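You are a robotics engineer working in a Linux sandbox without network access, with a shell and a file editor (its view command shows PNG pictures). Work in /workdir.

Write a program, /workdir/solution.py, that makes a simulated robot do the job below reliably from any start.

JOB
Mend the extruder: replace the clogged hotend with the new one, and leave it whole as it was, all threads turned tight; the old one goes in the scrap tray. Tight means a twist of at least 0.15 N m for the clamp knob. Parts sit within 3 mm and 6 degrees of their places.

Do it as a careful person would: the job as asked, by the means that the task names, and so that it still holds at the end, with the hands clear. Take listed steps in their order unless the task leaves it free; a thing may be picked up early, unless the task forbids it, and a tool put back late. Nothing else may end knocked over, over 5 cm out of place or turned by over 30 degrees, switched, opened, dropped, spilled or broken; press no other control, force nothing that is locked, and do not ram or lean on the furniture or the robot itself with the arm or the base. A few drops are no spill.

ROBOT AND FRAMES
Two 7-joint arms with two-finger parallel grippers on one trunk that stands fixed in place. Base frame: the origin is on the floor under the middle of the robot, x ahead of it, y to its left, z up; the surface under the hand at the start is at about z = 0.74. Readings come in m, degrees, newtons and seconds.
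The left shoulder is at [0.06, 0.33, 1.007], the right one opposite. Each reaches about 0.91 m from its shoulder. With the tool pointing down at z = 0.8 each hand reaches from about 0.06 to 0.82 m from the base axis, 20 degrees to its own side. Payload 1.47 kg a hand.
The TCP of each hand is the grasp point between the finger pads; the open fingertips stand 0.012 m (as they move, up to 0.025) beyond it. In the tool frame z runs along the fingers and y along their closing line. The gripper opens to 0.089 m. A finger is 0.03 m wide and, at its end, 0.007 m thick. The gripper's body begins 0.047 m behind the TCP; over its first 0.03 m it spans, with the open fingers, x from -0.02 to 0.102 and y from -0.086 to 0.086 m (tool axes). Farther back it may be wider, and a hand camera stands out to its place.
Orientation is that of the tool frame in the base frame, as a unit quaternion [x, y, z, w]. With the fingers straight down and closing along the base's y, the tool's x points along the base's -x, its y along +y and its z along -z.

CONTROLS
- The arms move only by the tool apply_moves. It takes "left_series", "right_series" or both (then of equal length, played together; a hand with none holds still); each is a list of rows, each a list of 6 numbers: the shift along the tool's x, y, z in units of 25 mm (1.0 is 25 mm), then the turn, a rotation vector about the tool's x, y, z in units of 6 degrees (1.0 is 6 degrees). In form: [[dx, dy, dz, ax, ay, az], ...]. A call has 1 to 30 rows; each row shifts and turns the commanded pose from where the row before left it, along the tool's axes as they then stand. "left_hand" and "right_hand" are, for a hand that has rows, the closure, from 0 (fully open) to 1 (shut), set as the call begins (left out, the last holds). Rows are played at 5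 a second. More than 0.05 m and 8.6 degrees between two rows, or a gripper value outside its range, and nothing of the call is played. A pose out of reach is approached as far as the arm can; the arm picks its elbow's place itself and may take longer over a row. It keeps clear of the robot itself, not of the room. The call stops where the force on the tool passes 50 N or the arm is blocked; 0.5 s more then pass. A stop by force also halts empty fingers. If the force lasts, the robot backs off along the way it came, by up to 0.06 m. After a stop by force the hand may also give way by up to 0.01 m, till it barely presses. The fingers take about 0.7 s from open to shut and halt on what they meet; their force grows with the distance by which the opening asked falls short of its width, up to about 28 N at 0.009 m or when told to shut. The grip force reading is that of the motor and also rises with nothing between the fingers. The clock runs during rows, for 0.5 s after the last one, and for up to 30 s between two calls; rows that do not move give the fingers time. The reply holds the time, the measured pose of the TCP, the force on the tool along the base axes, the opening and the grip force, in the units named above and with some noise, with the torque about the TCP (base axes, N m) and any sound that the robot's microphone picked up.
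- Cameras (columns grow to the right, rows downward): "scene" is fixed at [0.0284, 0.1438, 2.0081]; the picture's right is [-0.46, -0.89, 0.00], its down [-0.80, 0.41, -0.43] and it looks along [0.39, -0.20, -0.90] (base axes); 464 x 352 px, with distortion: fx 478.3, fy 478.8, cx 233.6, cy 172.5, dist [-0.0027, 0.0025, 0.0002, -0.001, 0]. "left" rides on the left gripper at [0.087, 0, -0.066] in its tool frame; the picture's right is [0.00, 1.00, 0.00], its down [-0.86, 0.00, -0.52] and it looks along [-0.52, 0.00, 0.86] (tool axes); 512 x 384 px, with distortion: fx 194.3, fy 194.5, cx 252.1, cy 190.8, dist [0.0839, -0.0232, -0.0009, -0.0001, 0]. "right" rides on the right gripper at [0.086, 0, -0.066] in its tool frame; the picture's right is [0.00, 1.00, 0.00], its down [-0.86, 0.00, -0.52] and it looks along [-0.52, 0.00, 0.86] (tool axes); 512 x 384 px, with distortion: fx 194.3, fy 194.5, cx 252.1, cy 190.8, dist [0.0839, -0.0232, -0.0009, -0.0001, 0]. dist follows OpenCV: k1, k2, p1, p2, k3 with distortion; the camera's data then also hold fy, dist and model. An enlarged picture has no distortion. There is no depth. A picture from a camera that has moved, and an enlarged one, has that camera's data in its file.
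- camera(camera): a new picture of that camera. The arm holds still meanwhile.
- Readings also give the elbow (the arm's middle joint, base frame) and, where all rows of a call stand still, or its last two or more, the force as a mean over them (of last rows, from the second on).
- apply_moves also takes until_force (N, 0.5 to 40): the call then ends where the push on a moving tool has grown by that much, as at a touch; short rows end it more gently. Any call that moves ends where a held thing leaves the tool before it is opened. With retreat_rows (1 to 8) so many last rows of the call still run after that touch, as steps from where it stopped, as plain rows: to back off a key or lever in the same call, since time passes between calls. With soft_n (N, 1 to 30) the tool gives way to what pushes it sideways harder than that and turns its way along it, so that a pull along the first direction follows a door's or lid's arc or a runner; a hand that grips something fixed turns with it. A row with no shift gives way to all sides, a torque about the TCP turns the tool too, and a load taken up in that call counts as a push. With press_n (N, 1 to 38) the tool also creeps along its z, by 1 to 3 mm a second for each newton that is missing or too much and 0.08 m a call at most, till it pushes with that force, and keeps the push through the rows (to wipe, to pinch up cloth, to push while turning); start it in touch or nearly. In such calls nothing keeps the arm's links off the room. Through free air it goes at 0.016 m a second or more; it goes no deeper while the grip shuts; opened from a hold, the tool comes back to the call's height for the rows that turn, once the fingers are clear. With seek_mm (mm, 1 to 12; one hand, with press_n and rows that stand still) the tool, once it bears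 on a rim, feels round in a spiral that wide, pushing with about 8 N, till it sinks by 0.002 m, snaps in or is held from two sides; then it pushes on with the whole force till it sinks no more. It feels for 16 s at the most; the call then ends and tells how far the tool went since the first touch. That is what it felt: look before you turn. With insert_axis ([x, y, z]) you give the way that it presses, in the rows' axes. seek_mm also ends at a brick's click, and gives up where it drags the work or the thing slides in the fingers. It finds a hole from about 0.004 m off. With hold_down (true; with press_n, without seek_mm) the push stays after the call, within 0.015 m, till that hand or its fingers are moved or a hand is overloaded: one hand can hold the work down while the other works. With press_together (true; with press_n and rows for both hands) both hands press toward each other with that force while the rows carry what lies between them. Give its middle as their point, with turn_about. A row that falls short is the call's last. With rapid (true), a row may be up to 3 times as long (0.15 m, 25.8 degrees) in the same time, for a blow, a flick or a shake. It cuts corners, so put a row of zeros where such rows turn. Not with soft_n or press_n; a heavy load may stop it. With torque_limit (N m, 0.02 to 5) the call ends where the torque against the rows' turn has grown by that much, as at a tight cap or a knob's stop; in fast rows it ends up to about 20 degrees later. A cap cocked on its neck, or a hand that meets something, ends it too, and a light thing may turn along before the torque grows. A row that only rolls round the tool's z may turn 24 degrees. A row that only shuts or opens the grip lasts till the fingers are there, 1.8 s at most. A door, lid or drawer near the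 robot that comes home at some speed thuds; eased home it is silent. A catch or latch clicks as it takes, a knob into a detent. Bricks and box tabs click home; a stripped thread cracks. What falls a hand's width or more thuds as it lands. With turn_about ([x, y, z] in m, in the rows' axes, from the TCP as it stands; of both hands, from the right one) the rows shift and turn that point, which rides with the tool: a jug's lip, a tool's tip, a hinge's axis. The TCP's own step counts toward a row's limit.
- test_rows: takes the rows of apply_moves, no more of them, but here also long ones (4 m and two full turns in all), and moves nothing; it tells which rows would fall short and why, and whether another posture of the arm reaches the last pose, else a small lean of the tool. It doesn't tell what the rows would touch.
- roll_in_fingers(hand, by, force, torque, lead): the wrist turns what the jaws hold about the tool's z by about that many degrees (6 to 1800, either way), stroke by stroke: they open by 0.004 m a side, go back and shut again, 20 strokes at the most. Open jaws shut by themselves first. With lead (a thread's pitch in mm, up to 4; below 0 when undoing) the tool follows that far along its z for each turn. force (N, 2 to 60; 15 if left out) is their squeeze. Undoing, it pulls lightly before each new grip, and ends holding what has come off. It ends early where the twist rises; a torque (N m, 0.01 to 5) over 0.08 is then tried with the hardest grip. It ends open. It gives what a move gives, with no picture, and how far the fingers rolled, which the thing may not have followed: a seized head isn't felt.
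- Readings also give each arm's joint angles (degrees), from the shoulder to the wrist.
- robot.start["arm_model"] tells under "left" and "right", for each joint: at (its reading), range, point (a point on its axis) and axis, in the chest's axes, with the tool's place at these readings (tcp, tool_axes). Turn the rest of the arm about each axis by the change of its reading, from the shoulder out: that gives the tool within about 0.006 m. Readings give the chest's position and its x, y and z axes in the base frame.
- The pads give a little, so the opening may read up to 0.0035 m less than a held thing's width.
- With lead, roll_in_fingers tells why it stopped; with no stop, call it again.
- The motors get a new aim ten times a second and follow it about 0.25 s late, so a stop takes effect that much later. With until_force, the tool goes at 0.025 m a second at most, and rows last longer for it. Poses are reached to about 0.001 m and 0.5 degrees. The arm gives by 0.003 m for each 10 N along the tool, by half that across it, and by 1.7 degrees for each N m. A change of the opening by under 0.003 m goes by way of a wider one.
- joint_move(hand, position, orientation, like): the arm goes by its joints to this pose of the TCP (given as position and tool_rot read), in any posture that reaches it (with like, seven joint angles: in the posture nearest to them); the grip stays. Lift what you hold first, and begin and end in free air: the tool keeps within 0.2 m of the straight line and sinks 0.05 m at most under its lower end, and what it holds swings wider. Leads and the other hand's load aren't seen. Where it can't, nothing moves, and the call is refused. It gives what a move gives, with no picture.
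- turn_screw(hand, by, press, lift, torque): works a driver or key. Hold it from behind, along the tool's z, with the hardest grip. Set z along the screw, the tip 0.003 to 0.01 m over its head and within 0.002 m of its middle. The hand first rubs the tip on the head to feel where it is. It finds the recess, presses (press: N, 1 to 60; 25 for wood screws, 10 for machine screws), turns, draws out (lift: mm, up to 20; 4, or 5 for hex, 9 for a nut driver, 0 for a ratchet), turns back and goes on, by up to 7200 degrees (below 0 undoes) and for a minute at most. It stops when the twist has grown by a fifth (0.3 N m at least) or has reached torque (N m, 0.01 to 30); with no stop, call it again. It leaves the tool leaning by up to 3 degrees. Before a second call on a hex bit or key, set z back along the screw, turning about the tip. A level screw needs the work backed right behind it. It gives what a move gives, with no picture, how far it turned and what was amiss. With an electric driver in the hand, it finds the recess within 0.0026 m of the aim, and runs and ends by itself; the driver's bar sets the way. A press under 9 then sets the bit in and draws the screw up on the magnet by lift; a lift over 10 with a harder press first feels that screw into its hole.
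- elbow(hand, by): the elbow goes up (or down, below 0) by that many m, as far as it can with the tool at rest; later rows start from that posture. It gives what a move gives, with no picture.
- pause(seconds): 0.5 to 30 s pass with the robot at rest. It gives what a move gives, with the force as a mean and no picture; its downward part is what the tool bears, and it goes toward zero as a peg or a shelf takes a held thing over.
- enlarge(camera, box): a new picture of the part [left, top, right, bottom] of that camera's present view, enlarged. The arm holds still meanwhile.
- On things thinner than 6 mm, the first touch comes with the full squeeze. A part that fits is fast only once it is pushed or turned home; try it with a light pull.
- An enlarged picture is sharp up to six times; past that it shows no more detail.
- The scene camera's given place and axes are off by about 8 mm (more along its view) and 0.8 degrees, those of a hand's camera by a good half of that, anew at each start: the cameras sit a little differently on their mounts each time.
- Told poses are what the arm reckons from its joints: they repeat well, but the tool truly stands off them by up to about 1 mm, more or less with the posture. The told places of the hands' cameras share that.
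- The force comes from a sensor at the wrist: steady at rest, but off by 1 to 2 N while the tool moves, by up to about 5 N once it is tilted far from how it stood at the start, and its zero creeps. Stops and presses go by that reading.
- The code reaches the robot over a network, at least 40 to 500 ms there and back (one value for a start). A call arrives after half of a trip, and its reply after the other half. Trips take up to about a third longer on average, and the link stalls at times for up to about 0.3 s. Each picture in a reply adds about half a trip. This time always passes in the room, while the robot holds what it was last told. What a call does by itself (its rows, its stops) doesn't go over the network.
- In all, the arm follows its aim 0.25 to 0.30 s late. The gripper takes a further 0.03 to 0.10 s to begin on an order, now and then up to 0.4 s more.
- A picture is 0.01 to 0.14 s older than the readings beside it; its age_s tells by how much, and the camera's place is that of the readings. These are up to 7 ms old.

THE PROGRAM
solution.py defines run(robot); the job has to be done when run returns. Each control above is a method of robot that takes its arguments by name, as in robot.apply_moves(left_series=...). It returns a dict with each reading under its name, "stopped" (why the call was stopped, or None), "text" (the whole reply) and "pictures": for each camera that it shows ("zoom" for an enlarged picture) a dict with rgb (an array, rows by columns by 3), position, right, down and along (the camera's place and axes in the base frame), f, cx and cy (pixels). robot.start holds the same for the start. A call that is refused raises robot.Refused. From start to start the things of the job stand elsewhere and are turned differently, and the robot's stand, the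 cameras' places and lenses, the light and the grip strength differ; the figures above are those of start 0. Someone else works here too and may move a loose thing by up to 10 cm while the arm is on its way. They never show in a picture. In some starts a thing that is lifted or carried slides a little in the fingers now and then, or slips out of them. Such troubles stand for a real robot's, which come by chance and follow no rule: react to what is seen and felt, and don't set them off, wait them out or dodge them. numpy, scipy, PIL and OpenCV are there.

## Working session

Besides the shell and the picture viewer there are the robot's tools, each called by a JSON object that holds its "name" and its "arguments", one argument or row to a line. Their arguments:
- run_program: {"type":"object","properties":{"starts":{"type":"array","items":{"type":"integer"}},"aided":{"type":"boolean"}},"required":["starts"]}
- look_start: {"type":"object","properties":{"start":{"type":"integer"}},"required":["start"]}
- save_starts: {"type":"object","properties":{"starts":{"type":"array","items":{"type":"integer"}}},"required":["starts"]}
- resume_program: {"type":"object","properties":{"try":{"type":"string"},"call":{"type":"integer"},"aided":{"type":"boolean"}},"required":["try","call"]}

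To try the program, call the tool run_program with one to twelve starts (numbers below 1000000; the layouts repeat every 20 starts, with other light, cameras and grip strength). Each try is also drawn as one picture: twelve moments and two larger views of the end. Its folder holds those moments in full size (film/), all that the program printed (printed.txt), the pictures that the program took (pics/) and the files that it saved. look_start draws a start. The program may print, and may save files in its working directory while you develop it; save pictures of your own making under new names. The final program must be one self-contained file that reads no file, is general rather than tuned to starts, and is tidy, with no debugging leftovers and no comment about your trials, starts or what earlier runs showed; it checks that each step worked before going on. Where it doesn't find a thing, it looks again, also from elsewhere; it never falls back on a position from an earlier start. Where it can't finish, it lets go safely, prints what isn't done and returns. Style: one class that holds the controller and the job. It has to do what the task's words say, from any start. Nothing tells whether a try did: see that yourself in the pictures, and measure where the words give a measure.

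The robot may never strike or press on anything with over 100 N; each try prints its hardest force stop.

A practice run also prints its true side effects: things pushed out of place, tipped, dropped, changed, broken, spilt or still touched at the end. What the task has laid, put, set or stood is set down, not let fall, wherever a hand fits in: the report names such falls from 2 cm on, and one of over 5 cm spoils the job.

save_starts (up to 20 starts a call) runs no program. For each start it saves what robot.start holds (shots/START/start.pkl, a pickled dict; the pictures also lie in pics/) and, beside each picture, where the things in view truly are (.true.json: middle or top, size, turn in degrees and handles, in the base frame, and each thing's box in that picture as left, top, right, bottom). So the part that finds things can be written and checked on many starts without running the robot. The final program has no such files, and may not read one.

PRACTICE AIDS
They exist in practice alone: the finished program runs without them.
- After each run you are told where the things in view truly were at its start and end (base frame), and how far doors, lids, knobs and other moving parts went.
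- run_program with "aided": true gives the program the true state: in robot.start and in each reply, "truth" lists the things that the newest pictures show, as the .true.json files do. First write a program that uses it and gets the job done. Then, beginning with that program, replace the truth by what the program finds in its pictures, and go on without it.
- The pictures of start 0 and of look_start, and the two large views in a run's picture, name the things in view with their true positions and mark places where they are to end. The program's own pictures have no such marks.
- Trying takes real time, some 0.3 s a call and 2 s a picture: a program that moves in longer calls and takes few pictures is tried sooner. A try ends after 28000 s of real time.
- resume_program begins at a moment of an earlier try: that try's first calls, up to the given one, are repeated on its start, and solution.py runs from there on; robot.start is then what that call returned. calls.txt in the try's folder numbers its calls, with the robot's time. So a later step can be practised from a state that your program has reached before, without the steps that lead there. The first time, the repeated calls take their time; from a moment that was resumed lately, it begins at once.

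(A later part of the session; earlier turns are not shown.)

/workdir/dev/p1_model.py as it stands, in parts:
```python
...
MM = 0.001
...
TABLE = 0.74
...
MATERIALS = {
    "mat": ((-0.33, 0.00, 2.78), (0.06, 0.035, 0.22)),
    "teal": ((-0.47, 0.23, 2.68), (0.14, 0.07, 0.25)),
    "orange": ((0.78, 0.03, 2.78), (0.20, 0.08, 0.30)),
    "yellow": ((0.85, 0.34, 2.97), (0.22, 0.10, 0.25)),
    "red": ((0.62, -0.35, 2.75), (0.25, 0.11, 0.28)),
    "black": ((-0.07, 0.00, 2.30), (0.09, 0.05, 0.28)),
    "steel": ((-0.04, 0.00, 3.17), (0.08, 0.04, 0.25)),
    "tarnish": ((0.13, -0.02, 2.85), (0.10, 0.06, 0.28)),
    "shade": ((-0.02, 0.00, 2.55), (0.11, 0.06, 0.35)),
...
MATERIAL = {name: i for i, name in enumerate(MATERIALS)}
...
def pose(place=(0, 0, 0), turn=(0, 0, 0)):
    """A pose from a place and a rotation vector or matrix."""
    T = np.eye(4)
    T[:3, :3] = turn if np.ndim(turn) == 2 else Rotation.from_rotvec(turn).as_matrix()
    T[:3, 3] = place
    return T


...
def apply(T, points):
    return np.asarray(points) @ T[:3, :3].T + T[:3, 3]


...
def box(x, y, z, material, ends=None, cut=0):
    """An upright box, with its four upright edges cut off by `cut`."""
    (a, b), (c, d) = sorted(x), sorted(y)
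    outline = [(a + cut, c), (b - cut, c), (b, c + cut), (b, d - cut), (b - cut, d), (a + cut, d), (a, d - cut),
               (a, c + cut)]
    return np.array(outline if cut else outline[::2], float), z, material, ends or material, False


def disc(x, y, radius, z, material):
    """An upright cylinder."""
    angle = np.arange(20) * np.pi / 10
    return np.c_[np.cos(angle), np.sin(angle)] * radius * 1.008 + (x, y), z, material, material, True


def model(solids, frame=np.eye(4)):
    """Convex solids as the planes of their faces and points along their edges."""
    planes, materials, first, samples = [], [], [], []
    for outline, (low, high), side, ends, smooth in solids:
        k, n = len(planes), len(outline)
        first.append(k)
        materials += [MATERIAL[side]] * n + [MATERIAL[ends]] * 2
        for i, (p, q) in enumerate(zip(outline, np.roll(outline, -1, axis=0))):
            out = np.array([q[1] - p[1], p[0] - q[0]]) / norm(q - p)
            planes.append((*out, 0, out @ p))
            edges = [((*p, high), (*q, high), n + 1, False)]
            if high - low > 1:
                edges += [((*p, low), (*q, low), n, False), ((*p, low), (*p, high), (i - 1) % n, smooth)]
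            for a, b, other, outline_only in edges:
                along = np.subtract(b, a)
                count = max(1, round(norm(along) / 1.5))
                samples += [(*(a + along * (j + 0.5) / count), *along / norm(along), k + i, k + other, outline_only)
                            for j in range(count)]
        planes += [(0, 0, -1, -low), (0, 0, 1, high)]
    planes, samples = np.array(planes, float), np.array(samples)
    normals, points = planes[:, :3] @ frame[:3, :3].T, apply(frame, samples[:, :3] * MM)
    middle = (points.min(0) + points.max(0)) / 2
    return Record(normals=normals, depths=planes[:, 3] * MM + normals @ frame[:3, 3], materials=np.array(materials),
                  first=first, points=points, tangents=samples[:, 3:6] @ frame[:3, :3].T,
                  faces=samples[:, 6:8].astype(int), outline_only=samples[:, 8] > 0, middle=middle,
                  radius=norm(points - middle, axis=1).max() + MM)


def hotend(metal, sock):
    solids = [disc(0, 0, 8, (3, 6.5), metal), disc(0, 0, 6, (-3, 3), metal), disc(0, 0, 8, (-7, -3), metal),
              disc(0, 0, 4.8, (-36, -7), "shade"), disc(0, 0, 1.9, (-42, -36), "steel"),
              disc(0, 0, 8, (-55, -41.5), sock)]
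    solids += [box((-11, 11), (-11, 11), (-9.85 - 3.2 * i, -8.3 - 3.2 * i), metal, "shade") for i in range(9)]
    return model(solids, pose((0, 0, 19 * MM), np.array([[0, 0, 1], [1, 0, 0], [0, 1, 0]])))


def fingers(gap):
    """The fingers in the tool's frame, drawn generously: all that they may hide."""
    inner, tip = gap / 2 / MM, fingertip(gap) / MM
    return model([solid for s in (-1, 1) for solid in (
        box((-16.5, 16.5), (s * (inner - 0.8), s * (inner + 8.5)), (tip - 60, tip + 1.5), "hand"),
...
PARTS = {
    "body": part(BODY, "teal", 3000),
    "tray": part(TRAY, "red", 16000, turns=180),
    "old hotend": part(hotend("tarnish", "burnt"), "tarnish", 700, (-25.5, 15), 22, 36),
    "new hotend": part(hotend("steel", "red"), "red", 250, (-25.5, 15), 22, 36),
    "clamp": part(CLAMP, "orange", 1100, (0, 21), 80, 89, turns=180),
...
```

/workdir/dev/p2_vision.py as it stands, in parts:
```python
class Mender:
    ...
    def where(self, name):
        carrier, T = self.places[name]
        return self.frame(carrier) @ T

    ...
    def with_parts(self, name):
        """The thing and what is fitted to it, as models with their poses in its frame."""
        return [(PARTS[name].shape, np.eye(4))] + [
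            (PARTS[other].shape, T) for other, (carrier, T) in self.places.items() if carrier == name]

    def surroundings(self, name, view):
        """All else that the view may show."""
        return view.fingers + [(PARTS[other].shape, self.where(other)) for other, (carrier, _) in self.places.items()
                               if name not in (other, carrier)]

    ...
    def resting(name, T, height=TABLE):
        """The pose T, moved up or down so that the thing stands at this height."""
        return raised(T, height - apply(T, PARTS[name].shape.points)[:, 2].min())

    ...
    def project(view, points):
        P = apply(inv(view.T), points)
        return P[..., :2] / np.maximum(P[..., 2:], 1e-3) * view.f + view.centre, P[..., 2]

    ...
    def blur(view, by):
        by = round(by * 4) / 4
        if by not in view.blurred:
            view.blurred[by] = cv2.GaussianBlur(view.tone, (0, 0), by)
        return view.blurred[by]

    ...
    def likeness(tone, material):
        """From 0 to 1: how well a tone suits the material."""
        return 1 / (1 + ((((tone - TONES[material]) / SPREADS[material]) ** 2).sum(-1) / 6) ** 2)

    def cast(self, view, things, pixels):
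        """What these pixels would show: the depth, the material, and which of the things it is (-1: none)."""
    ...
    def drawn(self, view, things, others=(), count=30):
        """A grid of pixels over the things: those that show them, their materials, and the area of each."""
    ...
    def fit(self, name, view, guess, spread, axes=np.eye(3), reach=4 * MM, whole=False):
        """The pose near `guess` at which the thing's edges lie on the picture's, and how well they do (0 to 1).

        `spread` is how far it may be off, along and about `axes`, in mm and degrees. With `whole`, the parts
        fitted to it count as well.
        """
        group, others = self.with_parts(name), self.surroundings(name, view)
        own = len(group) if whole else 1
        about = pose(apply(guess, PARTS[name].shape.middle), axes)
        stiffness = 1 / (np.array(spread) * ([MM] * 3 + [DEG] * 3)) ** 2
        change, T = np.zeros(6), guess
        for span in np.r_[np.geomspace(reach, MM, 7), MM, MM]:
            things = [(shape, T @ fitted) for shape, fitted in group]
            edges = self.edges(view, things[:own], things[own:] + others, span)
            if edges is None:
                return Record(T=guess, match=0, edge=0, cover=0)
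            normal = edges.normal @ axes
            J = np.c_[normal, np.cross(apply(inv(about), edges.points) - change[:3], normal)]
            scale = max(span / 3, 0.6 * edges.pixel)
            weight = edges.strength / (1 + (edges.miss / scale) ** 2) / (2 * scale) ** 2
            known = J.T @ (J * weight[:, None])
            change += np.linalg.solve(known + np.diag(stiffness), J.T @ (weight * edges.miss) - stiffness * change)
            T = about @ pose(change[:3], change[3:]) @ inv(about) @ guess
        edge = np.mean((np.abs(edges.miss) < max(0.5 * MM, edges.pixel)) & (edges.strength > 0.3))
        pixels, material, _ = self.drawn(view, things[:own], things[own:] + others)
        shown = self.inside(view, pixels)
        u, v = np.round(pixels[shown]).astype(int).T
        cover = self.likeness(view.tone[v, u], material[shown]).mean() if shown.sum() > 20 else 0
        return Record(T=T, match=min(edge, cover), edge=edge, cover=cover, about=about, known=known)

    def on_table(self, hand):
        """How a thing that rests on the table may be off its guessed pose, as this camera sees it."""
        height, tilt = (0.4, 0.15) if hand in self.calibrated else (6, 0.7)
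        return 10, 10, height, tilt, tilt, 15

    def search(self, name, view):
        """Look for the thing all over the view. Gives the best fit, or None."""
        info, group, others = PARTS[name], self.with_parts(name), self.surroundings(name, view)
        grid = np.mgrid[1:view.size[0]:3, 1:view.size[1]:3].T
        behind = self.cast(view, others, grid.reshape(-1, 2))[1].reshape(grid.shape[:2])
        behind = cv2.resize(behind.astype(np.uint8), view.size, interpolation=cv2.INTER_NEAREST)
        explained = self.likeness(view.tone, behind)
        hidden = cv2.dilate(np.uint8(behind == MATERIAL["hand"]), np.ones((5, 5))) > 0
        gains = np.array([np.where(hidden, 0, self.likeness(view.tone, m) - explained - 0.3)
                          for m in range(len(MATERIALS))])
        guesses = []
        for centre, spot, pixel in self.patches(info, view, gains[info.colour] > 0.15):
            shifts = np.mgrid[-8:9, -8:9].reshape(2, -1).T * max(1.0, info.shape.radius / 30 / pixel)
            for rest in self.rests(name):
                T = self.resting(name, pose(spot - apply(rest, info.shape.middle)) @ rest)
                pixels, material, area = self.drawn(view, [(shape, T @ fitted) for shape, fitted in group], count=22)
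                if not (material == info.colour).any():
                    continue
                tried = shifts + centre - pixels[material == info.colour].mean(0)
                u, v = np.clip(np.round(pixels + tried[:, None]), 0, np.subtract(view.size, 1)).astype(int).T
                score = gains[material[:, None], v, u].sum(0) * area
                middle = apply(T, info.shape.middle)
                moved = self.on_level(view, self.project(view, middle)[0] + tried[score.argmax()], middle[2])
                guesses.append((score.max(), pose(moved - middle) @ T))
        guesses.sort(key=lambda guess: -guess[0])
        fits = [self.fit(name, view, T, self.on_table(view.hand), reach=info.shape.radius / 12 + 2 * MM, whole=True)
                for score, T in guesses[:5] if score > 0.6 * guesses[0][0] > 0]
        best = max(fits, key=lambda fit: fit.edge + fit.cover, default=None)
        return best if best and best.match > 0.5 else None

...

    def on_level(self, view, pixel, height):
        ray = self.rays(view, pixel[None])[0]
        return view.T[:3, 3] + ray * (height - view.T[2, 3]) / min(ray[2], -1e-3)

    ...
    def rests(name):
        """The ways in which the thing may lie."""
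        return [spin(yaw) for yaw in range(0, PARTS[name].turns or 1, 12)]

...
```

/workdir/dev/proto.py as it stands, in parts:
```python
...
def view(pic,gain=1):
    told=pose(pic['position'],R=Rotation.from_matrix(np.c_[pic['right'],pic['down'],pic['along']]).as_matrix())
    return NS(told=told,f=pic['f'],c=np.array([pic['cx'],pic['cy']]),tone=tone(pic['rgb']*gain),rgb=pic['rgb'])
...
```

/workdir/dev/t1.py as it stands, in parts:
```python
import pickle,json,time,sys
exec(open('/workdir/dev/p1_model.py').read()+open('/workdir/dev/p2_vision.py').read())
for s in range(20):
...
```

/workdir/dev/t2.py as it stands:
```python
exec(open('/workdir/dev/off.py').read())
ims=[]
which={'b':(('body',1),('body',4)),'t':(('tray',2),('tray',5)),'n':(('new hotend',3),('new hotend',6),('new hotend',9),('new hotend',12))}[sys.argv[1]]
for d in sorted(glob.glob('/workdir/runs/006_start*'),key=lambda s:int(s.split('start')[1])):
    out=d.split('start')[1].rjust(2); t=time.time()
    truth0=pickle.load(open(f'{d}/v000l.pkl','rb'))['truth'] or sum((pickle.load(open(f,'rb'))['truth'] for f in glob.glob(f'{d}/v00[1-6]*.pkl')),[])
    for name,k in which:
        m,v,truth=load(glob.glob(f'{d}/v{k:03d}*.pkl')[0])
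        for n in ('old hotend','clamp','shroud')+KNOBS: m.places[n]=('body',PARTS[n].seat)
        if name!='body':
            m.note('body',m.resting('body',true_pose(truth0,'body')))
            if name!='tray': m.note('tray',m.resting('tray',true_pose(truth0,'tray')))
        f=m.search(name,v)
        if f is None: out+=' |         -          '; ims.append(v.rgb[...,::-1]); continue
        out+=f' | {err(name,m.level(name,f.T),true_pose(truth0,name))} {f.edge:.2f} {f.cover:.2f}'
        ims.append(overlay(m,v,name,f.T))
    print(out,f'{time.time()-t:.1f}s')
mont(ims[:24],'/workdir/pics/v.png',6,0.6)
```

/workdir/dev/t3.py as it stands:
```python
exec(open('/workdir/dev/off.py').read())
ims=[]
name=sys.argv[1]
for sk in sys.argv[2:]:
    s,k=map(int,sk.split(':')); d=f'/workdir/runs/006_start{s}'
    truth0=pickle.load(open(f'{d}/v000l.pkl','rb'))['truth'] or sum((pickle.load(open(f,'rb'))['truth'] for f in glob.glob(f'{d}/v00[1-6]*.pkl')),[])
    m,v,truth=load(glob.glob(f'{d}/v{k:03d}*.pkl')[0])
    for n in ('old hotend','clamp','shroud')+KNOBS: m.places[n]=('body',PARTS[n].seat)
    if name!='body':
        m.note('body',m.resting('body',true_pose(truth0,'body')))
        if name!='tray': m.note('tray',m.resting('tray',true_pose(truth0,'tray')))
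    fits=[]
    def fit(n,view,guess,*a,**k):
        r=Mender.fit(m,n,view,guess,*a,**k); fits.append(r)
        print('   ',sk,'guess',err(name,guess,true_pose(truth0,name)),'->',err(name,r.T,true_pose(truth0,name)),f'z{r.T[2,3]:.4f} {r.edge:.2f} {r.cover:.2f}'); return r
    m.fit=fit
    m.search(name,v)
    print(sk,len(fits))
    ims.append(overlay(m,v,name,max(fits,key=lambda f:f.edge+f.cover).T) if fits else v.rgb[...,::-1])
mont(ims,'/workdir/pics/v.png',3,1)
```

View /workdir/pics/v.png

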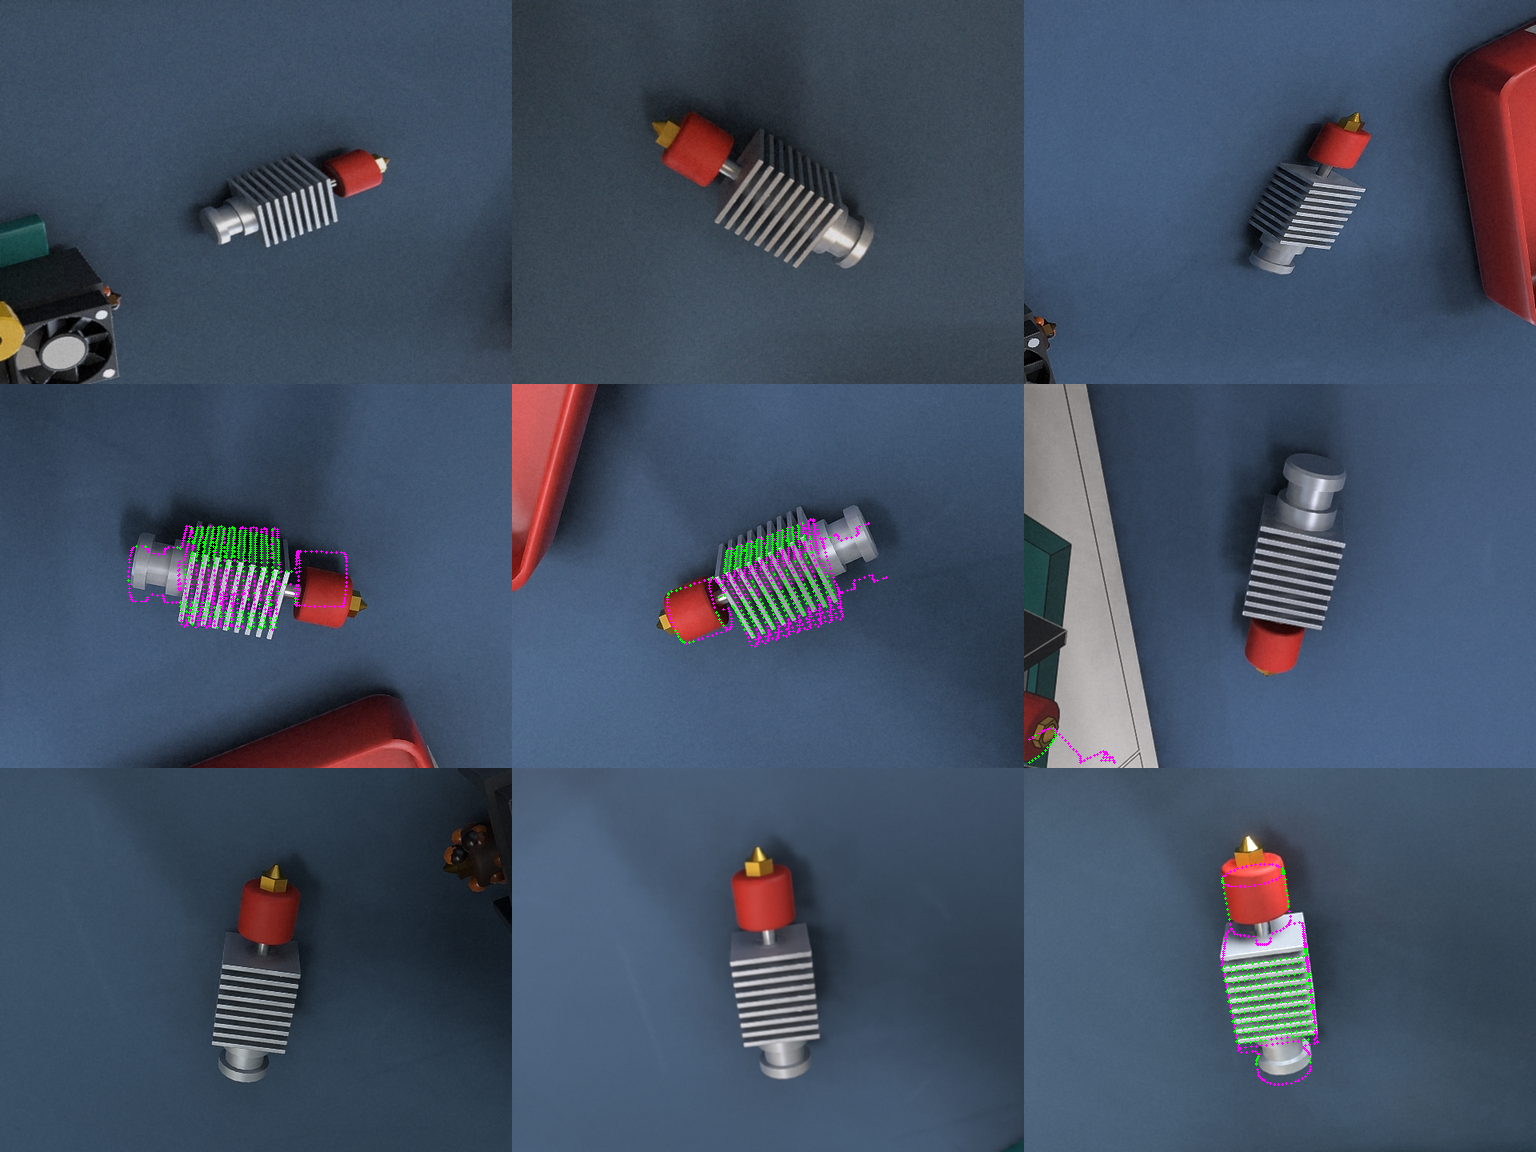

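```bash
cd /workdir; python3 - <<'EOF'
s=open('dev/p1_model.py').read()
s=s.replace('''    "steel": ((-0.04, 0.00, 3.17), (0.08, 0.04, 0.25)),
''','''    "steel": ((-0.04, 0.00, 3.12), (0.09, 0.04, 0.32)),
    "grey": ((0.00, 0.00, 2.85), (0.12, 0.05, 0.50)),
''')
s=s.replace('''def hotend(metal, sock):
    solids = [disc(0, 0, 8, (3, 6.5), metal), disc(0, 0, 6, (-3, 3), metal), disc(0, 0, 8, (-7, -3), metal),
              disc(0, 0, 4.8, (-36, -7), "shade"), disc(0, 0, 1.9, (-42, -36), "steel"),
              disc(0, 0, 8, (-55, -41.5), sock)]
    solids += [box((-11, 11), (-11, 11), (-9.85 - 3.2 * i, -8.3 - 3.2 * i), metal, "shade") for i in range(9)]
    return model(solids, pose((0, 0, 19 * MM), np.array([[0, 0, 1], [1, 0, 0], [0, 1, 0]])))
''','''def hotend(metal, sock):
    """The hotend, and with it a rough model without fins, which a fit cannot get one fin wrong."""
    frame = pose((0, 0, 19 * MM), np.array([[0, 0, 1], [1, 0, 0], [0, 1, 0]]))
    solids = [disc(0, 0, 8, (3, 6.5), metal), disc(0, 0, 6, (-3, 3), metal), disc(0, 0, 8, (-7, -3), metal),
              disc(0, 0, 4.8, (-36, -7), "shade"), disc(0, 0, 1.9, (-42, -36), "steel"),
              disc(0, 0, 8, (-55, -41.5), sock)]
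    fins = [box((-11, 11), (-11, 11), (-9.85 - 3.2 * i, -8.3 - 3.2 * i), metal, "shade") for i in range(9)]
    rough = [(outline, z, *[sock if side == sock else "grey"] * 2, smooth) for outline, z, side, _, smooth in solids]
    shape = model(solids + fins, frame)
    shape.rough = model(rough + [box((-11, 11), (-11, 11), (-35.45, -8.3), "grey")], frame)
    return shape
''')
s=s.replace('''radius=norm(points - middle, axis=1).max() + MM)''','''radius=norm(points - middle, axis=1).max() + MM, rough=None)''')
open('dev/p1_model.py','w').write(s)
s=open('dev/p2_vision.py').read()
s=s.replace('''        for span in np.r_[np.geomspace(reach, MM, 7), MM, MM]:
            things = [(shape, T @ fitted) for shape, fitted in group]
''','''        for span in [*np.geomspace(reach, 1.2 * MM, 7), MM, MM, MM]:
            things = [(shape.rough if span > MM and shape.rough else shape, T @ fitted) for shape, fitted in group]
''')
s=s.replace('''[(shape, T @ fitted) for shape, fitted in group], count=22)''','''[(shape.rough or shape, T @ fitted)
                                                           for shape, fitted in group], count=22)''')
s=s.replace("self.likeness(view.tone, m) - explained - 0.3)","self.likeness(view.tone, m) - explained - 0.15)").replace("gains[info.colour] > 0.15","gains[info.colour] > 0.3")
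open('dev/p2_vision.py','w').write(s)
EOF
python3 dev/t2.py n; python3 dev/t3.py body 4:1 5:4 8:1 9:4 13:1 13:4
```

```text
 0 |   6mm  -0 0.90 0.72 |   5mm   1 0.75 0.72 |   5mm  -0 0.93 0.78 |   3mm  -0 0.65 0.65 1.5s
 1 |   4mm  -1 0.88 0.66 |   8mm  -1 0.69 0.75 |   4mm  -1 0.92 0.73 |   8mm  -1 0.86 0.72 1.2s
 2 |   6mm   1 0.81 0.66 |   2mm   0 0.69 0.82 |   1mm   0 0.91 0.67 |   7mm   1 0.83 0.66 1.3s
 3 |   7mm  -0 0.86 0.62 |   7mm   1 0.71 0.77 |   5mm  -0 0.86 0.64 |   1mm  -0 0.86 0.74 1.5s
 4 |   6mm  -0 0.75 0.65 |   6mm   0 0.91 0.82 |   4mm  -0 0.85 0.70 |   1mm   0 0.81 0.75 1.2s
 5 |  17mm   1 0.70 0.67 |   5mm   0 0.90 0.77 |  13mm   0 0.94 0.72 |   7mm   0 0.83 0.79 1.3s
 7 |         -           |         -           |         -           |   6mm  -0 0.78 0.71 1.2s
 8 |   9mm   0 0.68 0.72 |   4mm   0 0.86 0.70 |  10mm   0 0.91 0.69 |  12mm   0 0.79 0.69 1.4s
 9 |   6mm   0 0.61 0.76 |   6mm  -0 0.82 0.72 |   3mm   0 0.84 0.77 |   8mm   0 0.80 0.73 1.4s
13 |   7mm  -0 0.94 0.74 |   7mm  -0 0.86 0.72 |   6mm  -1 0.90 0.76 |   2mm  -1 0.69 0.67 1.3s
    4:1 guess 251mm  25 -> 256mm  21 z0.7424 0.11 0.17
    4:1 guess 262mm  13 -> 264mm  16 z0.7413 0.11 0.18
    4:1 guess 242mm  37 -> 237mm  37 z0.7400 0.14 0.30
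    4:1 guess 253mm   1 -> 252mm  -1 z0.7404 0.16 0.34
    4:1 guess 231mm  61 -> 233mm  73 z0.7400 0.13 0.35
4:1 5
    5:4 guess  12mm  13 ->  15mm   6 z0.7373 0.34 0.75
    5:4 guess  10mm -11 ->   5mm -11 z0.7495 0.17 0.54
    5:4 guess   9mm   1 ->   7mm   1 z0.7431 0.23 0.71
5:4 3
    8:1 guess 241mm 115 -> 235mm 116 z0.7397 0.19 0.29
    8:1 guess 298mm -65 -> 300mm -78 z0.7375 0.31 0.18
    8:1 guess 291mm -77 -> 293mm -81 z0.7402 0.19 0.23
    8:1 guess 258mm 103 -> 262mm 107 z0.7356 0.15 0.28
    8:1 guess 238mm 127 -> 235mm 129 z0.7380 0.20 0.30
8:1 5
    9:4 guess 265mm -97 -> 263mm-100 z0.7392 0.13 0.38
    9:4 guess 259mm-109 -> 258mm-120 z0.7406 0.09 0.41
    9:4 guess 285mm -73 -> 286mm -64 z0.7390 0.10 0.55
    9:4 guess 274mm -85 -> 276mm -77 z0.7401 0.07 0.38
    9:4 guess 299mm -61 -> 295mm -47 z0.7357 0.30 0.82
9:4 5
    13:1 guess 265mm 152 -> 266mm 152 z0.7352 0.21 0.62
    13:1 guess 259mm -52 -> 255mm -53 z0.7374 0.31 0.74
    13:1 guess 265mm-112 -> 263mm-109 z0.7397 0.12 0.42
    13:1 guess 268mm -40 -> 261mm -50 z0.7400 0.35 0.72
    13:1 guess 273mm-100 -> 272mm-103 z0.7394 0.14 0.36
13:1 5
    13:4 guess 315mm 152 -> 316mm 148 z0.7393 0.30 0.44
    13:4 guess 316mm 164 -> 316mm 163 z0.7388 0.28 0.41
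    13:4 guess 309mm 140 -> 312mm 144 z0.7400 0.25 0.44
    13:4 guess 316mm 176 -> 321mm-177 z0.7402 0.30 0.37
    13:4 guess 313mm 128 -> 313mm 131 z0.7390 0.30 0.45
13:4 5
```

View /workdir/pics/v.png

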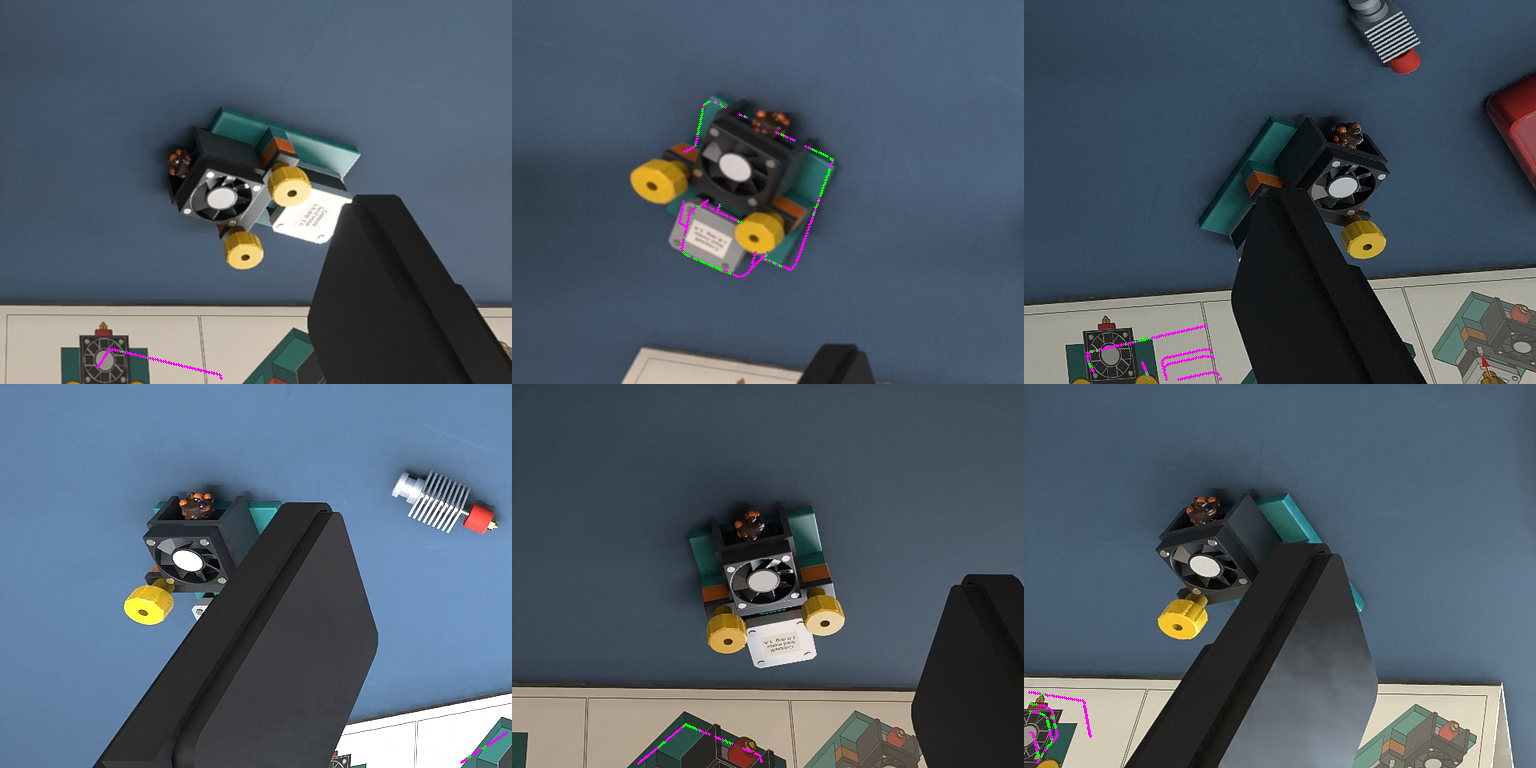

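```bash
cd /workdir; python3 - <<'EOF'
s=open('dev/p2_vision.py').read()
a=s.index('    def search(self, name, view):'); b=s.index('    def on_level(self')
s=s[:a]+'''    def evidence(self, name, view):
        """For each material and pixel: how much better it suits the picture than what is known to be there."""
        grid = np.mgrid[1:view.size[0]:3, 1:view.size[1]:3].T
        behind = self.cast(view, self.surroundings(name, view), grid.reshape(-1, 2))[1].reshape(grid.shape[:2])
        behind = cv2.resize(behind.astype(np.uint8), view.size, interpolation=cv2.INTER_NEAREST)
        explained = self.likeness(view.tone, behind) + 0.15
        hidden = cv2.dilate(np.uint8(behind == MATERIAL["hand"]), np.ones((5, 5))) > 0
        return np.array([np.where(hidden, 0, self.likeness(view.tone, m) - explained) for m in range(len(MATERIALS))])

    def patches(self, name, view, evidence):
        """Places by the mat where the thing's colour shows, in a patch of about its size."""
        info = PARTS[name]
        mask = evidence[info.colour] > 0.3
        join = max(1, round(0.1 * info.shape.radius * view.f / (view.T[2, 3] - TABLE + 0.05)))
        labels = ndimage.label(cv2.dilate(np.uint8(mask), np.ones((2 * join + 1,) * 2)))[0]
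        mat, found = self.likeness(self.blur(view, 1.0), MATERIAL["mat"]) > 0.55, []
        for label in np.flatnonzero(np.bincount(labels[mask], minlength=1) > 5):
            pixels = np.argwhere((labels == label) & mask)[:, ::-1]
            spot = self.on_level(view, pixels.mean(0), TABLE + 0.015)
            pixel = self.project(view, spot)[1] / view.f
            share = len(pixels) * pixel ** 2 / info.patch
            if pixel > 0 and 0.1 < share < 4 and 0.15 < spot[0] < 0.95 and abs(spot[1]) < 0.75:
                low, high = (np.maximum(bound, 0).astype(int) for bound in (
                    pixels.min(0) - 0.015 / pixel, pixels.max(0) + 0.015 / pixel))
                ground = mat[low[1]:high[1], low[0]:high[0]].mean()
                found += [(abs(np.log(share)) - 2 * ground, spot)] if ground > 0.08 else []
        return [spot for _, spot in sorted(found, key=lambda patch: patch[0])[:4]]

    def search(self, name, view):
        """Look for the thing all over the view, lying in any way. Gives the best fit, or None."""
        info, evidence, fits = PARTS[name], self.evidence(name, view), []
        steps = np.mgrid[-6:7, -6:7].reshape(2, -1).T * info.shape.radius
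        for spot in self.patches(name, view, evidence):
            centre, depth = self.project(view, spot)
            guesses = []
            for rest in self.rests(name):
                T = self.resting(name, pose(spot - apply(rest, info.shape.middle)) @ rest)
                things = [(shape.rough or shape, T @ fitted) for shape, fitted in self.with_parts(name)]
                pixels, material, area = self.drawn(view, things, count=22)
                if not (material == info.colour).any():
                    continue
                shift = centre - pixels[material == info.colour].mean(0)
                for fineness in (9, 45):
                    tried = shift + steps * view.f / depth / fineness
                    u, v = np.clip(np.round(pixels + tried[:, None]), 0, np.subtract(view.size, 1)).astype(int).T
                    score = evidence[material[:, None], v, u].sum(0) * area
                    shift = tried[score.argmax()]
                middle = apply(T, info.shape.middle)
                moved = self.on_level(view, self.project(view, middle)[0] + shift, middle[2])
                guesses.append((score.max(), pose(moved - middle) @ T))
            guesses.sort(key=lambda guess: -guess[0])
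            fits += [self.fit(name, view, T, self.on_table(view.hand), reach=info.shape.radius / 12 + 2 * MM, whole=True)
                     for score, T in guesses[:4] if score > 0.7 * guesses[0][0] > 0]
        best = max(fits, key=lambda fit: fit.match, default=None)
        return best if best and best.match > 0.55 else None

'''+s[b:]
open('dev/p2_vision.py','w').write(s)
EOF
python3 dev/t2.py b; python3 dev/t2.py t; python3 dev/t2.py n;  python3 dev/t3.py "new hotend" 7:3 7:6 7:9 0:12 9:3 13:12
```

```text
 0 |   5mm   0 0.76 0.82 |   2mm   1 0.82 0.83 3.7s
 1 |   6mm  -0 0.76 0.73 |  10mm   0 0.83 0.82 2.1s
 2 |   2mm   0 0.81 0.75 |   3mm   0 0.86 0.80 2.1s
 3 |   4mm   0 0.78 0.79 |   6mm   1 0.87 0.84 1.7s
 4 |   3mm  -0 0.70 0.66 |   4mm  -0 0.88 0.85 1.7s
 5 |  12mm  -1 0.84 0.84 |   7mm  -1 0.78 0.84 2.5s
 7 |   5mm   1 0.84 0.81 |   2mm   1 0.76 0.75 2.1s
 8 |  14mm   1 0.83 0.61 |   0mm   1 0.84 0.79 2.0s
 9 |   5mm  -0 0.79 0.76 |   6mm  -0 0.71 0.78 2.6s
13 |   6mm   0 0.75 0.70 |         -           3.3s
 0 |  12mm  -0 0.80 0.87 |   1mm   0 0.81 0.86 0.8s
 1 |  24mm  -0 0.84 0.86 |  11mm   0 0.82 0.90 0.8s
 2 |  15mm  -0 0.84 0.82 |   5mm  -1 0.78 0.90 0.8s
 3 |  16mm  89 0.78 0.93 |   6mm   0 0.69 0.94 0.8s
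 4 |  20mm  -0 0.88 0.76 |   5mm  -0 0.81 0.92 0.8s
 5 |  21mm   0 0.90 0.86 |   6mm  -0 0.89 0.90 0.8s
 7 |  17mm  -0 0.89 0.84 |   6mm  -0 0.89 0.86 0.8s
 8 |  15mm   1 0.86 0.81 |   3mm   0 0.89 0.91 0.7s
 9 |  21mm   0 0.89 0.83 |   7mm  -1 0.75 0.89 0.7s
13 |  16mm  -1 0.70 0.67 |   2mm  -0 0.80 0.65 0.7s
 0 |   6mm  -0 0.89 0.73 |   5mm   1 0.74 0.73 |   5mm  -0 0.93 0.78 |   3mm  -0 0.63 0.65 1.4s
 1 |   4mm  -1 0.76 0.66 |   8mm  -1 0.68 0.75 |   4mm  -1 0.92 0.73 |   8mm  -1 0.86 0.72 1.2s
 2 |   6mm   1 0.81 0.66 |   2mm   0 0.69 0.82 |   1mm   0 0.90 0.67 |   7mm   1 0.82 0.66 1.3s
 3 |   7mm  -0 0.86 0.62 |   7mm   0 0.71 0.77 |   5mm  -0 0.86 0.64 |   1mm  -0 0.86 0.74 1.4s
 4 |   6mm  -0 0.75 0.65 |   6mm   0 0.90 0.82 |   4mm  -0 0.85 0.70 |   1mm   0 0.81 0.75 1.2s
 5 |  17mm   1 0.70 0.67 |   5mm   0 0.90 0.77 |  13mm   0 0.94 0.72 |   7mm   0 0.83 0.79 1.4s
 7 |         -           |         -           |   5mm  -0 0.78 0.77 |   6mm  -0 0.78 0.71 1.3s
 8 |  10mm   0 0.69 0.72 |   4mm   0 0.86 0.70 |  10mm   0 0.91 0.69 |  12mm   0 0.79 0.69 1.5s
 9 |   6mm   0 0.61 0.76 |   6mm  -0 0.82 0.72 |   3mm   0 0.84 0.77 |   8mm   0 0.80 0.73 1.5s
13 |   7mm  -0 0.94 0.74 |   7mm  -0 0.86 0.72 |   5mm  -1 0.77 0.75 |   2mm  -1 0.70 0.67 1.4s
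7:3 0
    7:6 guess  75mm 152 ->  74mm 156 z0.7320 0.06 0.78
    7:6 guess  59mm 164 ->  58mm 171 z0.7343 0.03 0.84
    7:6 guess  83mm 140 ->  86mm 156 z0.7321 0.07 0.79
    7:6 guess  65mm  44 ->  66mm  36 z0.7329 0.05 0.78
7:6 4
    7:9 guess 102mm 128 -> 101mm 126 z0.7324 0.03 0.64
    7:9 guess 105mm 140 -> 105mm 139 z0.7320 0.01 0.58
    7:9 guess   3mm  -4 ->   5mm  -0 z0.7340 0.78 0.77
    7:9 guess 110mm 152 -> 110mm 150 z0.7321 0.10 0.35
7:9 4
    0:12 guess   3mm  -5 ->   3mm  -0 z0.7370 0.63 0.65
    0:12 guess   5mm   7 ->   3mm  -0 z0.7370 0.63 0.65
    0:12 guess   3mm -17 ->   4mm  -8 z0.7330 0.26 0.58
0:12 3
    9:3 guess   4mm   2 ->   5mm   0 z0.7277 0.61 0.76
    9:3 guess   4mm -10 ->   6mm   0 z0.7273 0.61 0.76
    9:3 guess   5mm -22 ->   7mm -19 z0.7314 0.27 0.68
    9:3 guess   5mm  14 ->   6mm   0 z0.7275 0.61 0.76
9:3 4
    13:12 guess   9mm   0 ->   2mm  -1 z0.7446 0.69 0.67
    13:12 guess  10mm -12 ->   2mm  -1 z0.7446 0.70 0.67
13:12 2
```

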